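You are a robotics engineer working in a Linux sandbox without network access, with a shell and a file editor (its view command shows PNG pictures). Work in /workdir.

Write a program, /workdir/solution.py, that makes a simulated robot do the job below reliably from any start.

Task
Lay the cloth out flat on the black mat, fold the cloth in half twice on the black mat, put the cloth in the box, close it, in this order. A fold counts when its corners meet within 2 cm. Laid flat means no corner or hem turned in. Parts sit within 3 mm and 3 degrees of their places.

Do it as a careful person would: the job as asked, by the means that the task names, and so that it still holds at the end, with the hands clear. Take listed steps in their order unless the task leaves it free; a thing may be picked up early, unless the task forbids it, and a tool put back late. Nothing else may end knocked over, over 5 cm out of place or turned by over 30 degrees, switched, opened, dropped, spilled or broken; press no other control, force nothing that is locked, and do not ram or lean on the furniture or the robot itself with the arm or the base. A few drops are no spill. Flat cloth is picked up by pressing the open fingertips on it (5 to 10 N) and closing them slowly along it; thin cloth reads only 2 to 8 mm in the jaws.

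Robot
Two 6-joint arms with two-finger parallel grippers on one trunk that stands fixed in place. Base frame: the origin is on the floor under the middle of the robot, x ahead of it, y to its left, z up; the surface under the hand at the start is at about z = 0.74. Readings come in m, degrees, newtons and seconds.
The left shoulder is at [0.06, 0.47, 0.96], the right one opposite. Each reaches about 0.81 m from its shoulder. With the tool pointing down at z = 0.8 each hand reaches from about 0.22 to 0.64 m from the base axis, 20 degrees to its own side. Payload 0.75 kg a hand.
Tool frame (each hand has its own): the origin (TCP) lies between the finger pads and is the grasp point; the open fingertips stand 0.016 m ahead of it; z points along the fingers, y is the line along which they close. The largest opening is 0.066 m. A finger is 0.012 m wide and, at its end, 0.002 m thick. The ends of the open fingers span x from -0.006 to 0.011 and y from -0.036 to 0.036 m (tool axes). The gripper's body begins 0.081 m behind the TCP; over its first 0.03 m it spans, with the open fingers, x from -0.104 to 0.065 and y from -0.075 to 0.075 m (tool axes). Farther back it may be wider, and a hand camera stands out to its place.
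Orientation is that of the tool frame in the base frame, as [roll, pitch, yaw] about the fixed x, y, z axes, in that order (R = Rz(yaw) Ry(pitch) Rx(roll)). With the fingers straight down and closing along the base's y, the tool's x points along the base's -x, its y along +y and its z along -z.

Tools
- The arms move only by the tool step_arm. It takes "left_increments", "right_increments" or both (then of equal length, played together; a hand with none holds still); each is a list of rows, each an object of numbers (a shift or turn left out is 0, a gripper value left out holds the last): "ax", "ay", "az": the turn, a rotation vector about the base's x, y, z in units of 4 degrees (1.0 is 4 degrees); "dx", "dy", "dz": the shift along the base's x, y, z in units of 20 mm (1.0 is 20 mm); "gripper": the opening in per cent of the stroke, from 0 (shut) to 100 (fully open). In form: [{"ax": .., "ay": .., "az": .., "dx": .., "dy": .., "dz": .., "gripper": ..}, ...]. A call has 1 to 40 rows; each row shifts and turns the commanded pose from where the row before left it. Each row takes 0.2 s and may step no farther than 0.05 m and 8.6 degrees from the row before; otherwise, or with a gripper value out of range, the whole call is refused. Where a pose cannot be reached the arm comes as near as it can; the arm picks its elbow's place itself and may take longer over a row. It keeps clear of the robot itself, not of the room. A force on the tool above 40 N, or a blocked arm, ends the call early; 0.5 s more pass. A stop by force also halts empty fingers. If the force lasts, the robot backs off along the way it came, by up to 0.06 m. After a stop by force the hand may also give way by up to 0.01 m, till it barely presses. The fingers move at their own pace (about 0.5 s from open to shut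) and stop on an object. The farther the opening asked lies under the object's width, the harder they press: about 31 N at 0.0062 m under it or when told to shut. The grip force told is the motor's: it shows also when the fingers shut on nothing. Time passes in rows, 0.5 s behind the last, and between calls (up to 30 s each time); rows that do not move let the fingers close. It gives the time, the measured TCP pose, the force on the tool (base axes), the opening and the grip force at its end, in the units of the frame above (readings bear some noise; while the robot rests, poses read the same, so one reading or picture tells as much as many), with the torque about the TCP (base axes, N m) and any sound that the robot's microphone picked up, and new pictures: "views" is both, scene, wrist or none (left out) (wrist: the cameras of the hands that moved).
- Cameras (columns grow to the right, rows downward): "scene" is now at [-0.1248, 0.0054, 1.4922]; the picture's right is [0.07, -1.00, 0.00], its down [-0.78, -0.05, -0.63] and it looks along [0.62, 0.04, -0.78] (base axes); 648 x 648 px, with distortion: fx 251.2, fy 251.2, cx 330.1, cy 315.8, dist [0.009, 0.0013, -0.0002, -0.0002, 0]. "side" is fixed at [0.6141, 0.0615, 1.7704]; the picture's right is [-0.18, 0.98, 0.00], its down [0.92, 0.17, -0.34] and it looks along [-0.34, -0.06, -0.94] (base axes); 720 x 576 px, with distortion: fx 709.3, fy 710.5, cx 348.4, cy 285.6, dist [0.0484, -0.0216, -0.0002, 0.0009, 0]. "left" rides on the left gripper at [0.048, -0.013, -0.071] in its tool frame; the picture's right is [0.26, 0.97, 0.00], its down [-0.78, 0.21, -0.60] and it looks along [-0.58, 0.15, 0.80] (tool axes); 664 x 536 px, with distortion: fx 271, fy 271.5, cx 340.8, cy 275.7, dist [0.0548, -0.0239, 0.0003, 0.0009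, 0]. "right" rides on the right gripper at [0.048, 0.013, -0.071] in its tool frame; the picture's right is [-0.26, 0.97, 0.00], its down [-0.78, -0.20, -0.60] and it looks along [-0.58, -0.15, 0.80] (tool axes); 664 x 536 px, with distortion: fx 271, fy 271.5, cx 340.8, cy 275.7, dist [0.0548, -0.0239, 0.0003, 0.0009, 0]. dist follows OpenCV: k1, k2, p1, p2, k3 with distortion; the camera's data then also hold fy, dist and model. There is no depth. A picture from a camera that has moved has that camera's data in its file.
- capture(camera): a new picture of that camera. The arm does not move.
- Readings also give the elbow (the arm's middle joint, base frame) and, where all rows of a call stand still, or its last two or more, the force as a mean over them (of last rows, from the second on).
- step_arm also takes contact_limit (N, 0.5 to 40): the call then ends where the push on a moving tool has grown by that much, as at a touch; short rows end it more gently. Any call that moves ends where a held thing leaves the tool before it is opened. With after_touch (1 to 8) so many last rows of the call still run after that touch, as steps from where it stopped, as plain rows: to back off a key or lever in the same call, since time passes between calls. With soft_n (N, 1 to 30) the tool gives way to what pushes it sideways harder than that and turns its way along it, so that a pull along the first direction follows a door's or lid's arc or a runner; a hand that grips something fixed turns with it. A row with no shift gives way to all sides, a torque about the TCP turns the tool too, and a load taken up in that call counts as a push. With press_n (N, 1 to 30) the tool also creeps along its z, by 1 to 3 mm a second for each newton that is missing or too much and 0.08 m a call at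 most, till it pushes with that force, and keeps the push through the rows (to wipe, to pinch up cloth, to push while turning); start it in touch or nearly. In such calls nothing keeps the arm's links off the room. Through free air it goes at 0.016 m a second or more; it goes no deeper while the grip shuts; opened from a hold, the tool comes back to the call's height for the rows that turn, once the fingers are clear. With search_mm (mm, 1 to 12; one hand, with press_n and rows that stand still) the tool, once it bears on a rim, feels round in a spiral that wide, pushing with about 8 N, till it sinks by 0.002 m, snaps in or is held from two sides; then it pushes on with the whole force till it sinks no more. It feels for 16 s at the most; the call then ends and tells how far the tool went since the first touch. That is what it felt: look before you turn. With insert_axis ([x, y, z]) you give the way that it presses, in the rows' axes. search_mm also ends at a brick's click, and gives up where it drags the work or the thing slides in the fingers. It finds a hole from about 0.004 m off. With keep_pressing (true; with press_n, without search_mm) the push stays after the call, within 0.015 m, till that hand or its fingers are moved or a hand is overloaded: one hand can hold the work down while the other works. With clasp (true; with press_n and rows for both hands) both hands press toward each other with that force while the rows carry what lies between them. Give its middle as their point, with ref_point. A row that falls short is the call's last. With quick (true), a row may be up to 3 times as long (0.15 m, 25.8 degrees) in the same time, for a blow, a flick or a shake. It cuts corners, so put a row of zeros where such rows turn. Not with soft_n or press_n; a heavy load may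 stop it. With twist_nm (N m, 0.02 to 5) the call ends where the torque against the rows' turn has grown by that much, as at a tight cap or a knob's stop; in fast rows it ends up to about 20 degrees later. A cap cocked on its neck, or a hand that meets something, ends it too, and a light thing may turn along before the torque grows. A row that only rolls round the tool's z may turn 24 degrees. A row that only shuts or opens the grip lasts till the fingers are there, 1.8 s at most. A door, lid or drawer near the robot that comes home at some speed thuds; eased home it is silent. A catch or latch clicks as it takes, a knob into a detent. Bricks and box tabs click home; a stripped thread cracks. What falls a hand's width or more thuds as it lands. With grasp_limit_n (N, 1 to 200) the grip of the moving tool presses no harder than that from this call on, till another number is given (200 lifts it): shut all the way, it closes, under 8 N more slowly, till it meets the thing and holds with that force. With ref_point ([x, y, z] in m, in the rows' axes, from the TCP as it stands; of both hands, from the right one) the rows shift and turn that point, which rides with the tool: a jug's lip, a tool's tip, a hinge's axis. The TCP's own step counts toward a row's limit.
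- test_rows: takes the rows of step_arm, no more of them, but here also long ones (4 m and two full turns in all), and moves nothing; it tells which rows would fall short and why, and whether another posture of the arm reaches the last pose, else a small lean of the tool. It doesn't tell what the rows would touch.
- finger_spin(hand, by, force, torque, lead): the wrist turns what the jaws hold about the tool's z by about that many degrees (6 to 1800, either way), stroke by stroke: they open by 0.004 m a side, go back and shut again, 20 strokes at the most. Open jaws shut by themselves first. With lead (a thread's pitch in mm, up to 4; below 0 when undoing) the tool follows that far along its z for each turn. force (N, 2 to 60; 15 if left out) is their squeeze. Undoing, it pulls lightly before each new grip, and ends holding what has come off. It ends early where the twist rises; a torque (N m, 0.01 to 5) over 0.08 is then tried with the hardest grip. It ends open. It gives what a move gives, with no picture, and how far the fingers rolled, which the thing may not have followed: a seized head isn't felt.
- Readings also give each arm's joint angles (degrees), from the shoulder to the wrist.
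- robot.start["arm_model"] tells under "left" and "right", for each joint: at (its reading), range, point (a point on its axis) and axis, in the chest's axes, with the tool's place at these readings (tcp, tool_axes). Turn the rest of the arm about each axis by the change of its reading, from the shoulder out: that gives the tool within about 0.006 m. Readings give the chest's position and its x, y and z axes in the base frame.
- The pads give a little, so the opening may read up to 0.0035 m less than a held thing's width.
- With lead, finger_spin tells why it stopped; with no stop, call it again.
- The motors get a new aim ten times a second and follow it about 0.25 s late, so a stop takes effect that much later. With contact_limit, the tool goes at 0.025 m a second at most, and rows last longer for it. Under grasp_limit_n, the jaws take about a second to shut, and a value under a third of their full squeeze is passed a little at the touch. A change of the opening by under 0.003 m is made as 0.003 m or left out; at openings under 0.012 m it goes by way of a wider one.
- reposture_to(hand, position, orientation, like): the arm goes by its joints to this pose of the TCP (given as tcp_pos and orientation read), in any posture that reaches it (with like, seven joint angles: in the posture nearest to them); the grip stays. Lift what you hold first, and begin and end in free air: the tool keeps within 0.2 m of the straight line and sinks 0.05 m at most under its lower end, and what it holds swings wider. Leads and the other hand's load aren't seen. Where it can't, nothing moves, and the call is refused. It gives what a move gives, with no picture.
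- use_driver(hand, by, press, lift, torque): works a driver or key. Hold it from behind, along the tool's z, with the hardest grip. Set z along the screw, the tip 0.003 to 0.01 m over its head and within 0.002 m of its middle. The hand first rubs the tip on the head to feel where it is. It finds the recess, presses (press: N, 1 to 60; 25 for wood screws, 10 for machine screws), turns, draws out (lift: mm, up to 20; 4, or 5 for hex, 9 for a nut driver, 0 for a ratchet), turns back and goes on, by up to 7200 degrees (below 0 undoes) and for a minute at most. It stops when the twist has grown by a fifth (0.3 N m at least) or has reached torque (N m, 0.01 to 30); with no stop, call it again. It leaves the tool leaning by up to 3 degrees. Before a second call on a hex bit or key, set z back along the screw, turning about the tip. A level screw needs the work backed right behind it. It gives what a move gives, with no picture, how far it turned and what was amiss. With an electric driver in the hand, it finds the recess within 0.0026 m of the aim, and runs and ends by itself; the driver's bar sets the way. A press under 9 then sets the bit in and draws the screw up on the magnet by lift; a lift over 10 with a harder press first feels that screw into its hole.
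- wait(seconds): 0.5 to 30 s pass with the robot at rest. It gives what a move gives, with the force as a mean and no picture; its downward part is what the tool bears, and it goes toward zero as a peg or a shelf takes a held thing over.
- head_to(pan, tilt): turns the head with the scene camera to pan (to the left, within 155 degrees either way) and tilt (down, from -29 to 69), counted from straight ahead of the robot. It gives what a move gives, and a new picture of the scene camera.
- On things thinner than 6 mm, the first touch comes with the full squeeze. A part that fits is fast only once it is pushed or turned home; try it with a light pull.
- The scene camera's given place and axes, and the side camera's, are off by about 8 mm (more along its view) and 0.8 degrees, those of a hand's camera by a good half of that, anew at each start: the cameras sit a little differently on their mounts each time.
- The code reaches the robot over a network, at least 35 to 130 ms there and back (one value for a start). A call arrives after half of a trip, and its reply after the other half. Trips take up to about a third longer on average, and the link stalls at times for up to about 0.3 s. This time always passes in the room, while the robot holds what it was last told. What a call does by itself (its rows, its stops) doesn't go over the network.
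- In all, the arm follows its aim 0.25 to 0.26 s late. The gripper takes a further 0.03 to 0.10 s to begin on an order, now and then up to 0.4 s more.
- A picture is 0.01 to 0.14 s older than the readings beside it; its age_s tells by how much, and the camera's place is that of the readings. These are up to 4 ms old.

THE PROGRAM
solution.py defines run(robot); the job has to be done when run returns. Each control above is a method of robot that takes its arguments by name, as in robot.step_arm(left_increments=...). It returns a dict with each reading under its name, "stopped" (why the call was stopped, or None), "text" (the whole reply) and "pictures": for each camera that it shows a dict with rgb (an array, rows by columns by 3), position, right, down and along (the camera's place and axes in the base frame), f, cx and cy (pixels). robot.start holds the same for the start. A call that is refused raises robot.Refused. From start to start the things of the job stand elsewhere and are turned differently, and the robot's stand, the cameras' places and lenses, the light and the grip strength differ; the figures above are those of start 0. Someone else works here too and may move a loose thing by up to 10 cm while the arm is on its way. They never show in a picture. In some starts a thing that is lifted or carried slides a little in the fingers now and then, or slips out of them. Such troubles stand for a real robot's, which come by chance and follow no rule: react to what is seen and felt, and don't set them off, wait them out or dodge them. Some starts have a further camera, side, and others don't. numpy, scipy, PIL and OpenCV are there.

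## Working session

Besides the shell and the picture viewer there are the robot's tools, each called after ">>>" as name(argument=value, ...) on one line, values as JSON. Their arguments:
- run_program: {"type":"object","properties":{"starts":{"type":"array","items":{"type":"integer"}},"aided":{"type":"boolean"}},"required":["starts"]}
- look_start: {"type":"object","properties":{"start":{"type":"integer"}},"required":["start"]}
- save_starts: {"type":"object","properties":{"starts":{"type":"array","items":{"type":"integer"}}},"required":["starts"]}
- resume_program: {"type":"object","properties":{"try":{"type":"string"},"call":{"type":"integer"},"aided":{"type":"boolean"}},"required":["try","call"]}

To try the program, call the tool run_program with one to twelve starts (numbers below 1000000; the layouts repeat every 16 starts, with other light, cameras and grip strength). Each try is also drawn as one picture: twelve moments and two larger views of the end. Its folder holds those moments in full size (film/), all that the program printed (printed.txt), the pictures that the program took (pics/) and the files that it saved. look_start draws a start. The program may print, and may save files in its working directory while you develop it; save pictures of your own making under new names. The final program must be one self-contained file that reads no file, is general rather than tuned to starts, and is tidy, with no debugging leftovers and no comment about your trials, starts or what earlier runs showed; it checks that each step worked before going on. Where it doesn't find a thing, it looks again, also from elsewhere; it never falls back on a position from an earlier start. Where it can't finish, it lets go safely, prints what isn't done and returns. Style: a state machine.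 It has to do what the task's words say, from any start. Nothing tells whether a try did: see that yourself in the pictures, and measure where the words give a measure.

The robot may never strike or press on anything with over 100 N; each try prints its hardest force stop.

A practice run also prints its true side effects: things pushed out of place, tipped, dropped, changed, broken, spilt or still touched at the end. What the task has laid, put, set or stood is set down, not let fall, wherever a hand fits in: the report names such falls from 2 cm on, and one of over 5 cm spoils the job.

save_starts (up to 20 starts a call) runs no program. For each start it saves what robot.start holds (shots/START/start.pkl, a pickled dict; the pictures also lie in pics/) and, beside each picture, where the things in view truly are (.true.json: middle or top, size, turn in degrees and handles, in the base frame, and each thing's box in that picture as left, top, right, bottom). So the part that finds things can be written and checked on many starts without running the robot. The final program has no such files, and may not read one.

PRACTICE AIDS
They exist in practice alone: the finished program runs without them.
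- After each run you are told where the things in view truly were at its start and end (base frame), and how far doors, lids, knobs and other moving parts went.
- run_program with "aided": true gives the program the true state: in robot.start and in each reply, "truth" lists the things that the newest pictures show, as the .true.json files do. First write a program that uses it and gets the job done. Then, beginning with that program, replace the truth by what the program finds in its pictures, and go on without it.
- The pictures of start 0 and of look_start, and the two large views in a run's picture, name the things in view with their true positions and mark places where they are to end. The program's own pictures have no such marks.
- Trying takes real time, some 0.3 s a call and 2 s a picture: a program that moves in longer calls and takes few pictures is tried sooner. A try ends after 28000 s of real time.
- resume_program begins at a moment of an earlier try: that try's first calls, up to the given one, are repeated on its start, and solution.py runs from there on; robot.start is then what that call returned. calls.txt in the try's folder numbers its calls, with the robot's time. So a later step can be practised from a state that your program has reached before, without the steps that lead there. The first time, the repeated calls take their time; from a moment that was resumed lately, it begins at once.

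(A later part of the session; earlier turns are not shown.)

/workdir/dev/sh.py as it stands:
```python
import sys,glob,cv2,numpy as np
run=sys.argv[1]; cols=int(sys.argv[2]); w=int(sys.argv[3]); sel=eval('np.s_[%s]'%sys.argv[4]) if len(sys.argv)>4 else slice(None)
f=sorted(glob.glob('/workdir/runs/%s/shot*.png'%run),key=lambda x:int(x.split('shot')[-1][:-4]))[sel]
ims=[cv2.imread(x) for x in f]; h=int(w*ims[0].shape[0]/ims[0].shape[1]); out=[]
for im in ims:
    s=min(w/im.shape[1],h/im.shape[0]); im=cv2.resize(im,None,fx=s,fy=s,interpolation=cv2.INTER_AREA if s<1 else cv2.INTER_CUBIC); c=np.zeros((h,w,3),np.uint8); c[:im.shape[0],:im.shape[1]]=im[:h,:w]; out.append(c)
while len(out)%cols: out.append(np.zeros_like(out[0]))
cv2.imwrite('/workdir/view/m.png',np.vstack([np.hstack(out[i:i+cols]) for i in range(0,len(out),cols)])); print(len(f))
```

```bash
cd /workdir; cat dev/devhdr.py dev/common.py dev/lab.py dev/mk.sh dev/mkr.sh
```

```text
import pickle, builtins, time as _time
np.set_printoptions(precision=4, suppress=True, linewidth=170)
LOG = open("log.txt", "w")
def log(*a): builtins.print(*a, file=LOG, flush=True)
def thing(r, n):
    t = [t for t in r.get('truth', []) if t['name'] == n]
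    return t[0] if t else None

def survey(rig, room):
    rig.park(opening=0.0)
    rig.take(rig.robot.head_to(pan=0, tilt=45))
    scene = rig.look('scene')
    places = {k: fit_place([scene], k, search_block(scene, k), (8, 4))[0] for k in ('lid', 'box')}
    S = [(k, scene) for k in places]
    c = {k: at_height(p, 0.76) for k, p in places.items()}
    near = {'left': 'box', 'right': 'lid'}
    for d, lean, roll in ((0.42, 35, 0), (0.34, 20, 65), (0.30, -8, 40), (0.36, 5, -20), (0.33, 20, -70), (0.27, 10, 0)):
        poses = {}
        for s in SIDES:
            for l in range(lean, 60, 4):
                poses[s] = rig.viewpoint(s, c[near[s]], d, l, roll * SIGN[s])
                if rig.arms[s].margin(*poses[s]) > 2: break
        rig.swing(poses, rest=2)
        S += [(near[s], rig.look(s)) for s in SIDES]
    for s in SIDES:
        rig.park()
        for d, roll in ((0.36, 0), (0.32, 50), (0.32, -50)):
            for l in range(0, 70, 3):
                pose = rig.viewpoint(s, c[near[OTHER[s]]], d, l, roll)
                if rig.arms[s].margin(*pose) > 2: break
            else: continue
            rig.swing({s: pose}, rest=2)
            S.append((near[OTHER[s]], rig.look(s)))
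    rig.park()
    found, agrees = calibrate(rig, S, places)
    found['lid'][2] = handle_heading([rig.place_view(v) for k, v in S if k == 'lid' and v.name == 'right'], found['lid'])
    room.places = found
    log('survey', found, np.array(agrees) * 1)

def state_of(rig, room):
    return dict(arms={s: (a.offsets, a.mount, a.shift, a.given_mount, a.slack) for s, a in rig.arms.items()}, scene=rig.scene_error, places=room.places)

def restore(robot, st, start):
    robot.start = dict(start, **{k: v for k, v in robot.start.items() if k != 'pictures'})

def move_lid(rig, room, side, goal):
    lid = room.places['lid']
    closing = room.natural(side, lid, lid[2] + 90)
    grip = room.pose(side, at_height(lid, TABLE + 0.019), closing, 0.05, without=('lid',), level=False)
    log('lid grip', grip and lean_of(grip))
    rig.swing({side: raised(grip, 0.10)}, opening=0.05)
    rig.go({side: raised(grip, 0.03)}); rig.settle({side: grip})
    a = rig.arms[side]
    rig.play({side: [(a.goal, 0.008, 0.0)] * 5})
    log('lid held', a.opening, rig.reply[side + '_grip_force'])
    twist = wrap(goal[2] - lid[2], 90)
    Z = rot_z(twist)
    put = (at_height(goal, 0) + Z @ (grip[0] - at_height(lid, 0)), Z @ grip[1])
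    log('put margin', a.margin(*put))
    rig.follow({side: [raised(grip, 0.035), raised(put, 0.035)]}, step=0.02)
    log('carried', a.opening, (a.p - put[0]) * 1000)
    rig.go({side: put}, step=0.008)
    log('put', a.opening, (a.p - put[0]) * 1000, a.force)
    rig.play({side: [(a.goal, 0.05, 0.0)] * 4})
    rig.go({side: raised(put, 0.1)})
    room.places['lid'] = np.r_[goal[:2], lid[2] + twist]

def touch_down(rig, poses, force=7.0):
    rig.settle({s: raised(p, 0.012) for s, p in poses.items()}, within=0.002, tries=2)
    rig.go({s: raised(p, -0.001) for s, p in poses.items()}, step=0.005, contact=True)
    for _ in range(4):
        z = {s: rig.arms[s].p[2] for s in poses}
        for s in poses: rig.arms[s].goal = rig.arms[s].q.copy()
        rig.play({s: [(rig.arms[s].goal, None, force)] * 2 for s in poses}, contact=True)
        dz = {s: z[s] - rig.arms[s].p[2] for s in poses}
        log('  touch', {s: (round(dz[s] * 1000, 1), ((rig.arms[s].p - poses[s][0]) * 1000).round(1), rig.arms[s].force) for s in poses})
        if max(dz.values()) < 0.0012: break

def pinch(rig, poses, opening, force=7.0, rows=10):
    rig.go({s: raised(p, 0.05) for s, p in poses.items()}, opening=opening)
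    touch_down(rig, poses, force)
    rig.play({s: [(rig.arms[s].goal, o, force) for o in np.r_[np.linspace(opening, 0, rows + 1)[1:], 0, 0]] for s in poses}, contact=True)
    log('  pinched', {s: (rig.arms[s].opening, rig.reply[s + '_grip_force'], ((rig.arms[s].p - poses[s][0]) * 1000).round(1)) for s in poses})

def release(rig, sides, opening=0.04, up=0.08):
    rig.play({s: [(rig.arms[s].goal, o, 0.0) for o in np.r_[np.linspace(0.008, opening, 4), opening]] for s in sides})
    rig.go({s: raised(rig.arms[s].pose_at(rig.arms[s].goal), up) for s in sides}, step=0.015)

def cloth_truth(rig, cam='side'):
    r = rig.robot.capture(camera=cam); t = thing(r, 'cloth')
    log('truth t=%.0f' % r.get('time', -1), t and (t['own_corners'], t['lies_open'], t['top_z']))
    return t

def carry(rig, room, routes, closing, **k):
    R = {}
    for s, pts in routes.items():
        R[s] = []
        for p in pts:
            pose = room.pose(s, np.asarray(p, float), closing[s], level=False)
            if pose is None: log('NO POSE', s, p); raise Trouble('pose')
            R[s].append(pose)
    ok = rig.follow(R, **k)
    log('  carried', ok, {s: (tip_of((rig.arms[s].p, rig.arms[s].R)).round(3), rig.arms[s].opening, round(lean_of(R[s][-1]))) for s in routes}, rig.stopped or '')
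    return ok

def save_state(rig, room, tag='state', extra=None):
    arms = {}
    for s, a in rig.arms.items():
        d = dict(a.__dict__); d['lens'] = {k: v for k, v in a.lens.items() if k != 'rgb'}; arms[s] = d
    pickle.dump(dict(arms=arms, scene=rig.scene_error, places=room.places, extra=extra, t=rig.reply['time']), open(tag + '.pkl', 'wb'))
    log('SAVED', tag, 'time', rig.reply['time'])

def load_state(robot):
    import base64
    st = pickle.loads(base64.b64decode(STATE))
    rig = Rig.__new__(Rig); rig.robot = robot; rig.arms = {}; rig.scene_error = st['scene']; rig.stopped = None
    for s, d in st['arms'].items():
        a = Arm.__new__(Arm); a.__dict__.update(d); rig.arms[s] = a
    rig.take(robot.wait(seconds=0.5))
    room = Room(rig); room.places = st['places']
    return rig, room, st['extra']

def yellow(view):
    im = balanced(view)
    return ((im[..., 0] - im[..., 2]) > 0.35 * im[..., 0] + 0.15) & (im[..., 1] > 0.72 * im[..., 0]) & view.free

def corner_dir(view, m, c):
    a = np.radians(np.arange(0, 360, 10)); d = np.c_[np.cos(a), np.sin(a)]
    v = np.mean([sample(view, m.astype(np.float32), np.c_[c[:2] + d * r, np.full(36, c[2])])[0] for r in (0.015, 0.025, 0.035)], axis=0)
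    return v.mean(), unit(v @ d)

def gpose(room, s, g, h, opening, slack=(0, 15, -15, 30, -30, 45, -45, 60, -60, 90), least=0):
    for dh in slack:
        cl = room.natural(s, g, h + dh)
        pose = room.pose(s, at_height(g, TABLE), cl, opening, least=least)
        if pose: return pose, cl
    return None, None

def tips(rig): return {s: tip_of((a.p, a.R)) for s, a in rig.arms.items()}

def topview(view, centre, half=0.06, px=400, z=0.742):
    g = np.stack(np.meshgrid(np.linspace(half, -half, px), np.linspace(half, -half, px), indexing='ij'), -1).reshape(-1, 2) + np.asarray(centre)[:2]
    v, seen = sample(view, view.rgb, np.c_[g, np.full(len(g), z)])
    return (v * seen[:, None]).reshape(px, px, 3)[..., ::-1].astype(np.uint8).copy()

SHOTS = []
def shot(im, text=''):
    im = im.copy(); cv2.putText(im, text, (4, 18), 0, 0.6, (0, 0, 255), 2); SHOTS.append(im); cv2.imwrite('shot%02d.png' % len(SHOTS), im)

def peek(rig, room, targets, dist=0.20):
    poses = {}
    for s, c in targets.items():
        for l in range(0, 60, 4):
            poses[s] = rig.viewpoint(s, at_height(c, TABLE), dist, l, 0)
            if rig.arms[s].margin(*poses[s]) > 2 and room.clearance(*poses[s]) > 0.01: break
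    rig.swing(poses, rest=2)
    return {s: rig.look(s) for s in targets}

def corner_in(view, guess, outward):
    o = Outline([view]); p = o.points[np.linalg.norm(o.points - guess[:2], axis=1) < 0.05]
    return p[np.argmax(p @ outward)]

def pinch(rig, poses, opening, force=7.0, rows=8):
    rig.go({s: raised(p, 0.05) for s, p in poses.items()}, opening=opening)
    touch_down(rig, poses, force)
    ok = rig.play({s: [(rig.arms[s].goal, o, force) for o in np.r_[np.linspace(opening, 0, rows + 1)[1:], 0, 0]] for s in poses}, contact=True)
    if not ok:
        log('  STOPPED', rig.stopped, rig.reply['text'][:300])
        ok = rig.play({s: [(rig.arms[s].goal, 0.0, force)] * 3 for s in poses}, contact=True)
    log('  pinched', {s: (rig.arms[s].opening, rig.reply[s + '_grip_force'], ((rig.arms[s].p - poses[s][0]) * 1000).round(1)) for s in poses})

def shut(rig, sides, opening, force=7.0):
    for _ in range(8):
        now = {s: min(opening, rig.arms[s].opening) for s in sides}
        n = max(1, math.ceil(max(now.values()) / 0.006))
        if rig.play({s: [(rig.arms[s].goal, o, force) for o in np.r_[np.linspace(now[s], 0, n + 1)[1:], 0, 0]] for s in sides}, contact=True): break
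        log('   shut stopped', rig.stopped[:60], [rig.arms[s].opening for s in sides])

def pinch(rig, poses, opening, force=7.0):
    rig.go({s: raised(p, 0.04) for s, p in poses.items()}, opening=opening)
    touch_down(rig, poses, force)
    shut(rig, list(poses), opening, force)
    log('  pinched', {s: (rig.arms[s].opening, rig.reply[s + '_grip_force'], ((rig.arms[s].p - poses[s][0]) * 1000).round(1)) for s in poses})

def slide(rig, shifts, openings, force, n=10):
    """pressed on the mat, shift the hands while the jaws go from openings[0] to openings[1]"""
    base = {s: (rig.arms[s].p.copy(), rig.arms[s].R.copy()) for s in shifts}
    ts = list(np.arange(1, n + 1) / n) + [1.0]
    t0 = rig.reply['time']
    for _ in range(6):
        ok = rig.play({s: [(rig.arms[s].joints_for(base[s][0] + at_height(shifts[s] * t, 0), base[s][1]), None if openings is None else openings[0] + (openings[1] - openings[0]) * t, force) for t in ts] for s in shifts}, contact=True)
        if ok: break
        log('   slide stopped', rig.stopped[:60])
        k = int(rig.stopped.split('row ')[1].split()[0].strip(':,')) if 'row ' in rig.stopped else 1
        ts = ts[min(k, len(ts) - 1):]
    log('  slid', {s: (((rig.arms[s].p - base[s][0]) * 1000).round(1), (shifts[s] * 1000).round(1), rig.arms[s].opening) for s in shifts})

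def show_corners(rig, room, oc, pairs, text):
    for idx in pairs:
        V = peek(rig, room, {s: oc[i] for s, i in idx.items()})
        for s, i in idx.items(): shot(topview(V[s], oc[i]), '%s c%d' % (text, i))
def mosaic(views,c,half=0.21,px=420,z=0.743):
    g=np.stack(np.meshgrid(np.linspace(half,-half,px),np.linspace(half,-half,px),indexing='ij'),-1).reshape(-1,2)+c
    P=np.c_[g,np.full(len(g),z)]; best=np.full(len(g),1e9); out=np.zeros((len(g),3))
    for v in views:
        im=balanced(v); val,seen=sample(v,im,P); gain=2.9/np.median(im[yellowness(v)>0.3][:,0]) if (yellowness(v)>0.3).sum()>50 else 1
        cost=np.linalg.norm(P[:,:2]-v.C[:2],axis=1)+(5 if v.name=='scene' else 0); cost[~seen]=1e9
        k=cost<best; out[k]=val[k]*gain; best[k]=cost[k]
    return np.clip(out*72,0,255).reshape(px,px,3)[...,::-1].astype(np.uint8).copy(), lambda p:(int((half-(p[1]-c[1]))/(2*half)*px),int((half-(p[0]-c[0]))/(2*half)*px))

class Lab:
    def __init__(s, rig, room):
        s.rig, s.room, s.h = rig, room, Hands(rig, room); s.n = 0
    def truth(s, text=''):
        for cam in ('side', 'scene'):
            try: t = thing(s.rig.robot.capture(camera=cam), 'cloth')
            except s.rig.robot.Refused: continue
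            if t: break
        s.t = t; s.oc = oc = np.array(t['own_corners'])
        log('TRUTH', text, 't=%.0f' % s.rig.reply['time'], 'open', t['lies_open'], 'top', t['top_z'], t['own_corners'], 'sides', [round(norm(oc[i] - oc[i - 1]), 3) for i in range(4)], 'max', round(max(norm(a - b) for a in oc for b in oc), 3))
        return oc
    def view_pose(s, side, target, dist, roll=0, beside=None, least=0):
        for l in range(least, 70, 4):
            pose = s.rig.viewpoint(side, at_height(target, TABLE), dist, l, roll)
            if s.rig.arms[side].margin(*pose) > 2 and s.room.clearance(*pose) > 0.02 and pose[0][1] * SIGN[side] > (beside if beside is not None else -9): return pose
        return None
    def snap(s, text, half=0.2):
        rig = s.rig; rig.park(); oc = s.truth(text); c = np.array(s.t['centre'][:2])
        views = []
        for dx in ((-0.10, 0.06) if s.t['lies_open'] > 0.40 else (-0.05,)):
            poses = {}
            for side in SIDES:
                t = c + [dx, 0.03 * SIGN[side]]
                poses[side] = s.view_pose(side, t, 0.42, heading(t - rig.arms[side].shoulder[:2]) * 0.8, beside=c[1] * SIGN[side] + 0.11)
            poses = {k: p for k, p in poses.items() if p}
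            rig.swing(poses, rest=1); views += [rig.look(side) for side in poses]
        s.n += 1
        pickle.dump(dict(views=[{k: v for k, v in w.__dict__.items() if k not in ('relative', 'yellow')} for w in views], truth=s.t, places=s.room.places), open('snap%02d.pkl' % s.n, 'wb'))
        im, px = mosaic(views, c, half, 480)
        for i, p in enumerate(oc): cv2.circle(im, px(p), 2, (0, 0, 255), -1); cv2.putText(im, str(i), (px(p)[0] + 4 + 9 * (i % 2), px(p)[1] + 12 * (i // 2)), 0, 0.45, (255, 255, 255), 1)
        shot(im, '%s %.2f' % (text, s.t['lies_open'])); s.views = views
        return oc
    def side_shot(s, text):
        shot(s.rig.look('scene').rgb[130:430, 190:490, ::-1].repeat(2, 0).repeat(2, 1), text)
    def ordered(s):
        """near-left, near-right, far-right, far-left"""
        oc = s.oc[:, :2]
        k = int(np.argmin([(oc[i] + oc[i - 1])[0] for i in range(4)])); idx = [(k - 1) % 4, k, (k + 1) % 4, (k + 2) % 4]
        if oc[idx[0], 1] < oc[idx[1], 1]: idx = [idx[1], idx[0], idx[3], idx[2]]
        return oc[idx]
    def lane(s, span):
        return min(0.0, square(s.room.places['box'], BOX_HALF)[:, 1].min() - 0.075 - span / 2)
    def upright(s, side, tip, opening=0.0):
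        return s.room.pose(side, np.asarray(tip, float), s.h.closing[side], opening) or s.h.carrying(side, tip)

def quad(o):
    c = o.corners(); log('QUAD', c.round(3).tolist(), [round(norm(c[i] - c[i - 1]), 3) for i in range(4)]); return c

def _cu(s, side, text):
    v = s.rig.look(side); u = v.project(s.h.tip(side))[0].astype(int)
    shot(cv2.resize(v.rgb[u[1] - 150:u[1] + 150, u[0] - 150:u[0] + 150, ::-1], None, fx=1.5, fy=1.5), text)
Lab.close_up = _cu

def _near(s, p, text, side='left'):
    s.rig.park([OTHER[side]]); pose = s.view_pose(side, p, 0.2); s.rig.swing({side: pose}, rest=2); v = s.rig.look(side)
    im = topview(v, p, 0.06, 480, 0.746)
    for i, q in enumerate(s.oc):
        u = v.on_plane(v.project(q), 0.746)[0][:2]; x = (int((0.06 - (u[1] - p[1])) * 4000), int((0.06 - (u[0] - p[0])) * 4000))
        cv2.circle(im, x, 2, (0, 0, 255), -1); cv2.putText(im, str(i), (x[0] + 4, x[1]), 0, 0.5, (255, 255, 255), 1)
    shot(im, text)
Lab.near = _near
#!/bin/bash
cd /workdir; cat src/[a-y]_*.py dev/devhdr.py dev/common.py "$@" > solution.py; python3 -m py_compile solution.py && echo built
#!/bin/bash
# mkr.sh RUN TAG files...
cd /workdir; run=$1; tag=$2; shift; shift
python3 - <<P
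import base64,pickle,re
b=open('runs/$run/$tag.pkl','rb').read(); t=pickle.loads(b)['t']
open('dev/_state.py','w').write('STATE=%r\n'%base64.b64encode(b).decode())
print('time',t)
for l in open('runs/$run/calls.txt'):
    if re.search(r'\b%s\b'%re.escape('%.1f'%t),l[:60]): print(l[:100].rstrip())
P
dev/mk.sh dev/_state.py "$@"
```

```bash
cd /workdir; cat dev/z.py dev/x.py dev/w.py dev/e22.py dev/e13.py dev/e14.py
```

```text
def once(s, corners, yaw=-90.0, P=(0.255, 0.125)):
    hands, room = s.hands, s.room
    middles = {"left": (corners[0] + corners[3]) / 2, "right": (corners[1] + corners[2]) / 2}
    line = unit(middles["left"] - middles["right"])
    grips = [room.grip(side, middles[side] - SIGN[side] * line * 0.012, across(line), 0.05) for side in SIDES]
    if not hands.pinch(grips, lift=0.01): hands.let_go(SIDES); return False
    span = hands.span(); mid = (hands.tip('left') + hands.tip('right'))[:2] / 2
    h0 = heading(hands.tip("left") - hands.tip("right")); twist = wrap(90 + yaw - h0)
    u = direction(yaw); v = across(u)
    end = np.array(P) + u * (s.HALF - 0.006) + v * s.HALF
    start = end - u * 0.215
    c0 = dict(hands.closing)
    way = [(mid, 0.86, 0), (mid, 0.92, 0)] + [(mid + (start - mid) * t, 0.92, twist * t) for t in (0.25, 0.5, 0.75, 1)]
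    way += [(end - u * a, z, twist) for a, z in ((0.19, 0.875), (0.06, 0.785), (0, 0.755))]
    route = {k: [] for k in SIDES}
    for p, z, a in way:
        for k in SIDES:
            hands.closing[k] = c0[k] + a
            route[k].append(hands.carrying(k, at_height(p + SIGN[k] * direction(h0 + a) * span / 2, z)))
    log('apart', [round(room.apart({'left': a, 'right': b}), 3) for a, b in zip(route['left'], route['right']) if a and b])
    log('leans', {k: [p and round(lean_of(p)) for p in r] for k, r in route.items()})
    hands.keep_going({k: r[:-3] for k, r in route.items()}, step=0.015, twist=4.0)
    JOB.truth('hang1')
    hands.keep_going({k: r[-3:] for k, r in route.items()}, step=0.015)
    hands.let_go(SIDES, 0.045)
    return True
Folder.once = once


def lean_grip(room, side, point, inward, opening, bite, layers, least=0):
    middle = point + inward * (bite - opening / 2)
    closing = room.natural(side, middle, heading(inward))
    pose = room.pose(side, at_height(middle, TABLE), closing, opening, least=least)
    pose = room.pose(side, at_height(middle + unit(pose[1][:2, 2]) * min(1, lean_of(pose) / 10) * 0.005, TABLE), closing, opening, least=least)
    return Grip(side, pose, closing, opening, inward, layers)

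def twice(s, c, bite=0.035, release='pressed', skew=30, pitch=0):
    hands, room, rig = s.hands, s.room, s.rig
    d = unit(c[0] + c[1] - c[2] - c[3]); e = unit(c[3] - c[2])
    inward = {'left': direction(heading(d) + skew), 'right': direction(heading(d) - skew)}
    src = {'left': c[3], 'right': c[2]}; dst = {'left': c[0], 'right': c[1]}
    grips = [lean_grip(room, k, src[k] - e * SIGN[k] * 0.009, inward[k], bite + 0.012, bite, 2) for k in SIDES]
    log('grips', [(round(g.closing), round(lean_of(g.pose))) for g in grips], room.apart({g.side: g.at(0) for g in grips}))
    if not hands.pinch(grips, lift=0.01): hands.let_go(SIDES); return False
    JOB.close_up('left', 'P'); JOB.close_up('right', 'A'); JOB.truth('held')
    H = {k: src[k] - e * SIGN[k] * 0.009 + inward[k] * bite for k in SIDES}
    mirror = lambda v: v - 2 * d * (v @ d)
    G = {k: dst[k] + mirror(H[k] - src[k]) for k in SIDES}
    out = {k: -mirror(inward[k]) for k in SIDES}
    closing = {g.side: g.closing for g in grips}
    route = [{side: hands.pose(side) for side in SIDES}]
    for t, z in ((0.12, 0.04), (0.33, 0.085), (0.5, 0.10), (0.7, 0.085), (0.88, 0.05), (1, 0.018)):
        axes = {k: leaned(hand_axes(closing[k] - SIGN[k] * 2 * skew * t), -d, pitch * t) for k in SIDES}
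        route.append(room.pair({k: at_height(H[k] + (G[k] - H[k]) * t, TABLE + z) for k in SIDES}, axes, route[-1], 'left'))
    log('  leans', [[round(lean_of(b[k])) for k in SIDES] for b in route])
    hands.keep_going({side: [poses[side] for poses in route[1:4]] for side in SIDES}, step=0.012, twist=4.0); JOB.truth('apex'); JOB.side_shot('apex')
    hands.keep_going({side: [poses[side] for poses in route[4:]] for side in SIDES}, step=0.012, twist=4.0)
    rig.settle(route[-1]); JOB.truth('over'); JOB.close_up('left', 'P'); JOB.close_up('right', 'A')
    if release == 'pressed':
        land = {k: raised(route[-1][k], -0.012) for k in SIDES}
        hands.touch_down(land, 3.0, settle=False)
        opens = np.linspace(0, 0.04, 9)
        hands.rub({k: [((land[k][0] + at_height(out[k] * o / 2, 0), land[k][1]), o) for o in opens] for k in SIDES}, 3.0)
        JOB.truth('open'); JOB.close_up('left', 'P'); JOB.close_up('right', 'A')
        hands.lift_off(SIDES)
    else:
        hands.let_go(SIDES, 0.03)
    return True
Folder.twice = twice

def real_tips(o):
    c = o.corners(); out = []
    for i in range(4):
        w = unit(unit(c[i] - c[i - 1]) + unit(c[i] - c[(i + 1) % 4]))
        out.append(o.rim[np.argmax(o.rim @ w)] + w * 0.002)
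    log('TIPS', np.round(out, 3).tolist())
    return np.array(out)

def slide_box(rig, room, goal):
    box = room.places['box']; way = np.asarray(goal) - box[:2]; a = rig.arms['left']
    u = max((direction(box[2] + 90 * k) for k in range(4)), key=lambda u: u @ way)
    closing = room.natural('left', box[:2] + u * 0.1055, heading(u))
    ends = [room.pose('left', at_height(p + u * 0.1055, TABLE + BOX_HEIGHT - 0.022), closing, 0.035, without=('box',)) for p in (box[:2], np.asarray(goal))]
    log('box grip', [e and lean_of(e) for e in ends])
    rig.swing({'left': raised(ends[0], 0.08)}, 0.035); rig.go({'left': raised(ends[0], 0.035)}); rig.settle({'left': ends[0]})
    rig.play({'left': [(a.goal, 0.0, 0.0)] * 4}); log('box held', a.opening, rig.reply['left_grip_force'], a.force)
    put = (ends[0][0] + at_height(way, 0), ends[0][1])
    rig.follow({'left': [raised(ends[0], 0.003), raised(put, 0.003)]}, step=0.015, contact=True); log('slid', a.opening, (a.p - put[0]) * 1000, a.force, rig.stopped)
    rig.go({'left': put}, contact=True); rig.play({'left': [(a.goal, 0.03, 0.0)] * 4}, contact=True); rig.go({'left': raised(put, 0.08)})
    room.places['box'] = np.r_[goal, box[2]]
    log('box truth', thing(rig.robot.capture(camera='scene'), 'cloth box'))
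def twice(self, corners, shift=0.017, bite=0.036, pull=0.0):
    hands, room = self.hands, self.room
    along = unit(corners[0] + corners[3] - corners[1] - corners[2])
    near, far = (corners[0] + corners[1]) / 2 + along * shift, (corners[2] + corners[3]) / 2 + along * shift
    line = unit(far - near)
    hems = room.grip("left", near, line, bite + 0.008, bite=bite, layers=2)
    fold = room.grip("right", far - line * 0.006, across(line), 0.05)
    self.rig.park(["left"])
    if not hands.pinch([fold], lift=0.008): hands.let_go(['right']); return False
    aside = [pose for _, pose in room.leanings("right", hands.tip("right"), fold.pose[1])
             if min(room.apart({"right": pose, "left": raised(hems.at(opening), height)})
                    for opening, height in ((hems.opening, 0.05), (hems.opening, 0.0), (0.0, 0.0))) > 0.015]
    hands.keep_going({"right": aside[:1]})
    if not hands.pinch([hems], lift=0.008): hands.let_go(SIDES); return False
    tips = {"left": tip_of(hems.at(0.0)), "right": tip_of(fold.pose) + at_height(line * pull, 0)}
    axes = {"left": hems.at(0.0)[1], "right": fold.pose[1]}
    middle = (tips["left"] + tips["right"]) / 2
    twist = wrap(90.0 - heading(tips["left"] - tips["right"]))
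    y = min(-0.01, self.left_limit(0.26, 0.52) - 0.105)
    end = self.NEAR + 0.012
    top, start = at_height(middle, 0.94), np.array([end + 0.19, y, 0.94])
    way = [(at_height(middle, 0.79), 0.0), (top, 0.0)] + [(top + (start - top) * t, twist * t) for t in (0.25, 0.5, 0.75, 1.0)]
    way += [(np.array([x, y, z]), twist) for x, z in ((end + 0.16, 0.885), (end + 0.04, 0.782), (end, 0.76))]
    route = [{side: hands.pose(side) for side in SIDES}]
    for point, angle in way:
        route.append(room.pair({side: point + rot_z(angle) @ ((tips[side] - middle) * [1, 1, 0]) for side in SIDES},
                               {side: rot_z(angle) @ axes[side] for side in SIDES}, route[-1], steady="left"))
    log('  leans', [[round(lean_of(b[k])) for k in SIDES] for b in route], 'roll', [round(norm(turn_vector(b['left'][1] @ (rot_z(w[1]) @ axes['left']).T))) for b, w in zip(route[1:], way)])
    for part in (route[1:-3], route[-3:]):
        hands.keep_going({side: [poses[side] for poses in part] for side in SIDES}, step=0.015, twist=4.0, rest=3)
        JOB.truth('fold2 %s' % [self.rig.arms[k].opening for k in SIDES]); JOB.side_shot('f2')
    hands.let_go(SIDES, 0.035)
    return True
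Folder.twice = twice
def finger_pose(room, side, point, push, opening, rise):
    """the pushing finger's inner face at point, facing `push`; the other finger `rise` higher"""
    middle = point + push * opening / 2
    closing = room.natural(side, middle, heading(push))
    return tilted(room.pose(side, at_height(middle, TABLE), closing, opening), push, rise, opening)

def glide(hands, side, pose, shift, force, openings=None, n=8):
    path = [((pose[0] + at_height(shift * t, 0), pose[1]), None if openings is None else openings[0] + (openings[1] - openings[0]) * t) for t in np.linspace(0, 1, n + 1)]
    hands.rub({side: path}, force)

def tamp(L, side, start, shift, opening=0.06, rise=0.012, force=4.0):
    h, rig = L.h, L.rig; pose = finger_pose(L.room, side, np.array(start), unit(shift), opening, rise)
    rig.swing({side: raised(pose, 0.06)}, opening); h.touch_down({side: pose}, force)
    glide(h, side, pose, np.array(shift), force); L.truth('tamped')
    back = (h.pose(side)[0] - at_height(unit(shift) * 0.006, -0.004), pose[1])
    rig.follow({side: [back, raised(back, 0.06)]}, step=0.01)

def drag(L, side, start, shift, force=3.0):
    h, rig = L.h, L.rig; start = np.array(start)
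    pose = L.room.pose(side, at_height(start, TABLE + 0.004), L.room.natural(side, start, heading(shift)))
    rig.swing({side: raised(pose, 0.06)}, 0.0); h.touch_down({side: pose}, force)
    glide(h, side, pose, np.array(shift), force); L.truth('dragged')
    rig.go({side: raised(h.pose(side), 0.06)}, step=0.01)

def squeeze(L, side, middle, line, to, force=5.0):
    h, rig = L.h, L.rig; middle = np.array(middle)
    pose = L.room.pose(side, at_height(middle, TABLE), L.room.natural(side, middle, line), 0.066)
    rig.swing({side: raised(pose, 0.06)}, 0.066); h.touch_down({side: pose}, force)
    glide(h, side, pose, np.zeros(2), force, (0.066, to)); L.truth('squeezed %.4f' % rig.arms[side].opening); L.close_up(side, 'squeezed')
    return pose

def check(L, text, side='left'):
    L.truth(text); L.near(L.oc[:, :2].mean(0), text, side)
def run(robot):
    global JOB
    rig, room, _ = load_state(robot); JOB = L = Lab(rig, room); L.truth('begin')
    tamp(L, 'left', (0.392, 0.060), (0.004, -0.028)); check(L, 'tamp1')
    oc = L.oc; drag(L, 'left', oc[1, :2] - [0.018, 0.016], oc[[0, 3], :2].mean(0) - oc[1, :2] - [0.008, 0]); check(L, 'drag1')
    oc = L.oc; tamp(L, 'left', (oc[:, 0].max() + 0.008, oc[:, 1].mean() - 0.012), (oc[:, 0].min() - oc[:, 0].max() - 0.006, 0)); check(L, 'tamp2')
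    oc = L.oc; squeeze(L, 'left', oc[:, :2].mean(0) - 0.014, 135, 0.0); L.h.let_go(['left'], 0.04); check(L, 'squeeze')
    L.snap('end', 0.14)
import os
class Dev:
    def __init__(s, rig, room):
        s.rig, s.room, s.hands = rig, room, Hands(rig, room); s.n = 0; s.rng = np.random.default_rng(1)

    def view_pose(s, side, target, dist, roll=0, beside=None, least=0):
        for l in range(least, 70, 4):
            pose = s.rig.viewpoint(side, at_height(target, TABLE), dist, l, roll)
            if s.rig.arms[side].margin(*pose) > 2 and s.room.clearance(*pose) > 0.02 and pose[0][1] * SIGN[side] > (beside if beside is not None else -9): return pose
        return None

    def observe(s):
        rig = s.rig
        rig.park(opening=0.0); sc = rig.look('scene'); views = [sc]
        o = Outline([sc], 0.01); lo, hi = o.points.min(0), o.points.max(0); c = (lo + hi) / 2
        d = max(0.04, (hi[0] - lo[0]) / 2 - 0.06)
        for dx in (-d, d):
            poses = {}
            for side in SIDES:
                t = c + [dx, 0.03 * SIGN[side]]
                roll = heading(t - rig.arms[side].shoulder[:2]) * 0.8
                poses[side] = s.view_pose(side, t, 0.42, roll, beside=c[1] * SIGN[side] + 0.11)
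            poses = {k: p for k, p in poses.items() if p}
            rig.swing(poses, rest=1)
            views += [rig.look(side) for side in poses]
        s.truth = t = cloth_truth(rig)
        o = Outline(views); s.n += 1
        pickle.dump(dict(views=[{k: v for k, v in w.__dict__.items() if k not in ('relative', 'yellow')} for w in views], truth=t, places=s.room.places), open('obs%02d.pkl' % s.n, 'wb'))
        oc = np.array(t['own_corners'])[:, :2] if t else np.zeros((4, 2))
        s.label = lambda p: (int(np.linalg.norm(oc - p, axis=1).argmin()), int(1000 * np.linalg.norm(oc - p, axis=1).min()))
        tips = o.tips()
        log('OBS', s.n, 'area', round(o.area / CLOTH ** 2, 2), [(s.label(k.point), round(k.doubt, 1)) for k in tips[:7]])
        return o, tips

    def lane(s, span):
        box = square(s.room.places['box'], BOX_HALF)[:, 1].min()
        return min(0.0, box - 0.075 - span / 2)

    def choose(s, o, tips):
        best = None
        for a in tips[:7]:
            for b in tips[:7]:
                d = norm(a.point - b.point)
                if a is b or d < 0.08: continue
                cost = a.doubt + b.doubt + max(0, d - 0.32) * 60 + max(0, 0.2 - d) * 8 + s.rng.normal(0, 0.25)
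                if (a.point - b.point)[1] < -0.3 * d: continue
                if best and cost > best[0]: continue
                g = {side: s.room.grip(side, k.point - k.outward * 0.02, heading(k.outward), 0.05) for side, k in (('left', a), ('right', b))}
                if not any(g.values()): continue
                cost += sum(x[0] / 40 if x else 2.0 for x in g.values())
                if best is None or cost < best[0]: best = (cost, {'left': a, 'right': b}, g)
        return best[1], best[2]

    def drag(s, side, to):
        h = s.hands
        h.carry({side: [at_height(h.tip(side), 0.79), at_height(to, 0.79), at_height(to, 0.752)]}); h.let_go([side])

    def cycle(s, o, tips):
        rig, room, h = s.rig, s.room, s.hands
        T, G = s.choose(o, tips)
        log('PAIR', {k: (s.label(t.point), round(t.doubt, 1), G[k] and round(G[k][0])) for k, t in T.items()}, round(norm(T['left'].point - T['right'].point), 3))
        yc = s.lane(0.3)
        if not all(G.values()):
            side = 'left' if G['left'] else 'right'; rig.park([OTHER[side]])
            if h.pinch({side: G[side]}, 0.05):
                s.drag(side, np.array([0.30, yc + 0.15 * SIGN[side]]))
            else: h.let_go([side])
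            log('REPOSITION'); return
        if room.apart({k: g[1] for k, g in G.items()}) > 0.025:
            ok = h.pinch(G, 0.05)
        else:
            first = min(SIDES, key=lambda k: -G[k][0]); second = OTHER[first]; rig.park([second])
            ok = h.pinch({first: G[first]}, 0.05)
            if ok:
                best = None
                for r in (0.16, 0.19, 0.22, 0.25):
                    for a in range(0, 360, 15):
                        e = T[second].point + direction(a) * r
                        c = norm(e - T[first].point) + 0.3 * r
                        if (best and c > best[0]) or not 0.27 < e[0] < 0.66 or room.floor_gaps(e)[0] < 0.04: continue
                        pose = room.pose(first, at_height(e, 0.79), h.closing[first], level=False, least=30)
                        if pose and room.apart({first: pose, second: G[second][1]}) > 0.04: best = (c, pose)
                ok = best is not None
                if ok:
                    h.keep_going({first: [best[1]]})
                    v = s.view_pose(second, T[second].point, 0.24)
                    if room.apart({first: best[1], second: v}) < 0.02: v = raised(G[second][1], 0.14)
                    rig.swing({second: v}); ob = Outline([rig.look(second)], 0.004)
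                    near = [k for k in (ob.tips() if ob.area else []) if norm(k.point - T[second].point) < 0.05]
                    k = min(near, key=lambda k: k.doubt + 60 * norm(k.point - T[second].point)) if near else T[second]
                    log('  second moved', (k.point - T[second].point) * 1000, len(near))
                    g = room.grip(second, k.point - k.outward * 0.02, heading(k.outward), 0.05, beside=best[1])
                    ok = g is not None and h.pinch({second: g}, 0.05)
        log('PINCH', ok, {k: (rig.arms[k].opening, round(lean_of((rig.arms[k].p, rig.arms[k].R)))) for k in SIDES})
        if not ok:
            h.let_go(SIDES); return
        a, b = h.tip('left'), h.tip('right'); d = norm(a - b); rot = wrap(90 - heading(a - b))
        h.carry({k: [at_height(h.tip(k), 0.88)] for k in SIDES}, rest=0)
        for k in SIDES: h.closing[k] += rot
        d = max(0.19, d - 0.03)
        h.carry({k: [[0.36, yc + d / 2 * SIGN[k], 1.08]] for k in SIDES})
        span = h.stretch(0.40); cloth_truth(rig)
        shot(rig.look('scene').rgb[120:440, 150:510, ::-1], 'hang %d %.3f' % (s.n, span))
        log('SPAN', round(span, 3), [h.holds(k) for k in SIDES])
        span = min(span - 0.004, 0.38); yc = s.lane(span)
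        far = next(x for x in np.arange(0.60, 0.4, -0.01) if all(h.carrying(k, [x, yc + span / 2 * SIGN[k], 0.752]) for k in SIDES))
        h.carry({k: [[x, yc + span / 2 * SIGN[k], z] for x, z in ((0.25, 1.07), (0.29, 0.98), (0.43, 0.83), (far - 0.04, 0.775), (far, 0.752))] for k in SIDES})
        h.let_go(SIDES)

def run(robot):
    rig = Rig(robot); room = Room(rig)
    survey(rig, room)
    for _ in range(3):
        try: move_lid(rig, room, 'right', np.array([0.36, -0.47, 0.0]))
        except TypeError: break
        rig.park(); sc = rig.look('scene'); p = fit_place([sc], 'lid', search_block(sc, 'lid'), (8, 4))[0]
        if norm(p[:2] - [0.36, -0.47]) < 0.02: break
        p[2] = room.places['lid'][2]; V = peek(rig, room, {'right': p}, 0.32)['right']; p = fit_place([V], 'lid', p + [0, 0, wrap(fit_place([sc], 'lid', search_block(sc, 'lid'), (8, 4))[0][2] - p[2], 90)], (10, 4))[0]; room.places['lid'] = p
    D = Dev(rig, room)
    for it in range(6):
        o, tips = D.observe(); save_state(rig, room, 's%d' % it)
        if D.truth['lies_open'] > 0.92: break
        try: D.cycle(o, tips)
        except Trouble as e: log('TROUBLE', e); D.hands.let_go(SIDES)
    print('cycles', it, D.truth['lies_open'])
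def natural_lay(L, inset, opening, how, press=6.0):
    rig, room, h = L.rig, L.room, L.h
    c = L.ordered(); u = unit(c[0] - c[1]); v = -across(u)
    out = {'left': unit(u - v), 'right': unit(-u - v)}; tip = {'left': c[0], 'right': c[1]}
    G = {k: room.grip(k, tip[k] - out[k] * inset, heading(out[k]), opening, leeway=0) for k in SIDES}
    ok = h.pinch(G, opening); log('PINCH', ok, [rig.arms[k].opening for k in SIDES])
    if not ok: h.let_go(SIDES); return
    d = h.span(); rot = wrap(90 - heading(h.tip('left') - h.tip('right')))
    for k in SIDES: h.closing[k] += rot
    yc = L.lane(0.3)
    h.carry({k: [at_height(h.tip(k), 0.85), [0.42, yc + (d - 0.02) / 2 * SIGN[k], 1.07]] for k in SIDES})
    span = h.stretch(0.3) - 0.012; log('SPAN', span, d); L.truth('hang')
    x = 0.30
    h.carry({k: [[a, yc + span / 2 * SIGN[k], z] for a, z in ((x + 0.33, 1.07), (x + 0.30, 1.0), (x + 0.13, 0.83), (x + 0.04, 0.775), (x, 0.762))] for k in SIDES})
    L.truth('low')
    poses = {k: L.upright(k, [x, yc + span / 2 * SIGN[k], TABLE]) for k in SIDES}
    o = {'left': direction(135), 'right': direction(-135)}
    if how == 'plain':
        rig.go({k: raised(p, 0.012) for k, p in poses.items()}); h.let_go(SIDES, 0.05); return
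    if how == 'inward':
        rig.go({k: (p[0] - at_height(o[k] * 0.02, -0.002), p[1]) for k, p in poses.items()}, step=0.008)
        poses = {k: (p[0] - at_height(o[k] * 0.02, 0), p[1]) for k, p in poses.items()}
        rig.play({k: [(rig.arms[k].goal, None, press)] * 3 for k in SIDES}, contact=True)
        slide(rig, {k: o[k] * 0.03 for k in SIDES}, (0.003, 0.05), press)
    else:
        h.touch_down(poses, press)
        slide(rig, {k: o[k] * 0.0 for k in SIDES}, (0.003, 0.05), press)
        if how == 'spread+out': slide(rig, {k: o[k] * 0.02 for k in SIDES}, None, press, n=6)
    h.keep_going({k: [raised((rig.arms[k].p, rig.arms[k].R), 0.08)] for k in SIDES}, step=0.015)

def run(robot):
    rig, room, _ = load_state(robot); L = Lab(rig, room); L.truth('begin')
    for i, (inset, opening, how) in enumerate([(0.020, 0.05, 'spread'), (0.040, 0.044, 'spread'), (0.040, 0.044, 'inward'), (0.040, 0.044, 'plain'), (0.020, 0.05, 'spread+out'), (0.020, 0.05, 'inward')]):
        natural_lay(L, inset, opening, how); L.snap('%d %s' % (inset * 1000, how)); save_state(rig, room, 'n%d' % i)
```

>>> resume_program(try="038_start7", call=333, aided=true)

```text
start 7: the program ran to its end; ended at 641 s after 67 calls; force stops 0; side effects: none; picture: runs/040_start7/film.png
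truly, at the start (base frame, m): cloth middle [0.44, -0.002, 0.765], its own corners [[0.339, 0.046, 0.741], [0.424, -0.017, 0.741], [0.452, -0.08, 0.758], [0.436, 0.087, 0.741]], 22% lying open; black mat top [0.483, -0.02, 0.74], turned -90.0 degrees; box top [0.452, 0.231, 0.744], turned 157.0 degrees; cloth box middle [0.452, 0.231, 0.77], turned 157.0 degrees; box lid middle [0.443, -0.403, 0.759], turned -180.0 degrees
truly, at the end (base frame, m): cloth middle [0.355, -0.03, 0.746], its own corners [[0.407, 0.055, 0.751], [0.409, 0.049, 0.76], [0.402, 0.048, 0.752], [0.412, 0.047, 0.746]], 24% lying open; black mat top [0.483, -0.02, 0.74], turned -90.0 degrees; box top [0.452, 0.231, 0.744], turned 157.0 degrees; cloth box middle [0.452, 0.231, 0.77], turned 157.0 degrees; box lid middle [0.358, -0.471, 0.759], turned -180.0 degrees
```

```bash
cd /workdir; dev/lg runs/040_start7/log.txt; python3 dev/sh.py 040_start7 4 380
```

```text
TRUTH begin t=559 open 0.27 top 0.773 [[0.432, 0.032, 0.743], [0.427, 0.02, 0.746], [0.404, 0.051, 0.744], [0.431, 0.042, 0.742]] sides [0.01, 0.013, 0.039, 0.029] max 0.039
 rub {'left': [0.0, -0.1, -6.8, 0.0598, 1]}
 rub {'left': [-0.9, 0.0, -7.2, 0.0598, 1]}
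 rub {'left': [-0.1, 0.3, -6.7, 0.0598, -2]}
TRUTH tamped t=570 open 0.27 top 0.773 [[0.433, 0.032, 0.743], [0.427, 0.019, 0.746], [0.403, 0.05, 0.746], [0.43, 0.042, 0.742]] sides [0.01, 0.015, 0.039, 0.028] max 0.039
TRUTH tamp1 t=573 open 0.27 top 0.773 [[0.433, 0.032, 0.743], [0.427, 0.019, 0.746], [0.404, 0.051, 0.744], [0.431, 0.042, 0.743]] sides [0.01, 0.015, 0.039, 0.028] max 0.039
 rub {'left': [1.0, 2.6, 1.4, 0.0, 3]}
 rub {'left': [1.4, 0.1, 1.1, 0.0, 2]}
 rub {'left': [1.0, -0.1, 0.9, 0.0, 4]}
TRUTH dragged t=588 open 0.26 top 0.77 [[0.43, 0.046, 0.744], [0.423, 0.041, 0.746], [0.404, 0.051, 0.745], [0.429, 0.052, 0.743]] sides [0.006, 0.009, 0.021, 0.025] max 0.026
TRUTH drag1 t=590 open 0.26 top 0.77 [[0.429, 0.048, 0.743], [0.421, 0.041, 0.746], [0.404, 0.051, 0.741], [0.428, 0.052, 0.741]] sides [0.005, 0.011, 0.02, 0.024] max 0.025
 rub {'left': [-6.7, -2.2, 1.4, 0.0607, 2]}
 rub {'left': [-3.4, -2.3, 1.5, 0.0607, 2]}
 rub {'left': [7.8, 4.9, 1.3, 0.0602, -1]}
TRUTH tamped t=604 open 0.24 top 0.776 [[0.397, 0.041, 0.745], [0.399, 0.032, 0.761], [0.395, 0.045, 0.75], [0.395, 0.041, 0.741]] sides [0.004, 0.018, 0.017, 0.01] max 0.022
TRUTH tamp2 t=607 open 0.25 top 0.769 [[0.412, 0.047, 0.745], [0.413, 0.035, 0.755], [0.4, 0.047, 0.756], [0.416, 0.043, 0.742]] sides [0.006, 0.016, 0.018, 0.022] max 0.022
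 rub {'left': [-3.3, -0.3, -2.4, 0.0305, 3]}
 rub {'left': [-0.9, -1.3, -2.7, 0.0062, 4]}
 rub {'left': [-1.1, -0.7, -2.6, 0.0062, 9]}
TRUTH squeezed 0.0062 t=627 open 0.23 top 0.774 [[0.407, 0.042, 0.768], [0.407, 0.037, 0.768], [0.404, 0.038, 0.753], [0.41, 0.043, 0.751]] sides [0.017, 0.005, 0.015, 0.008] max 0.018
TRUTH squeeze t=631 open 0.24 top 0.773 [[0.407, 0.055, 0.751], [0.409, 0.049, 0.76], [0.402, 0.048, 0.752], [0.412, 0.047, 0.746]] sides [0.011, 0.011, 0.011, 0.012] max 0.014
TRUTH end t=638 open 0.24 top 0.773 [[0.407, 0.055, 0.751], [0.409, 0.049, 0.76], [0.402, 0.048, 0.752], [0.412, 0.047, 0.746]] sides [0.011, 0.011, 0.011, 0.012] max 0.014
6
```

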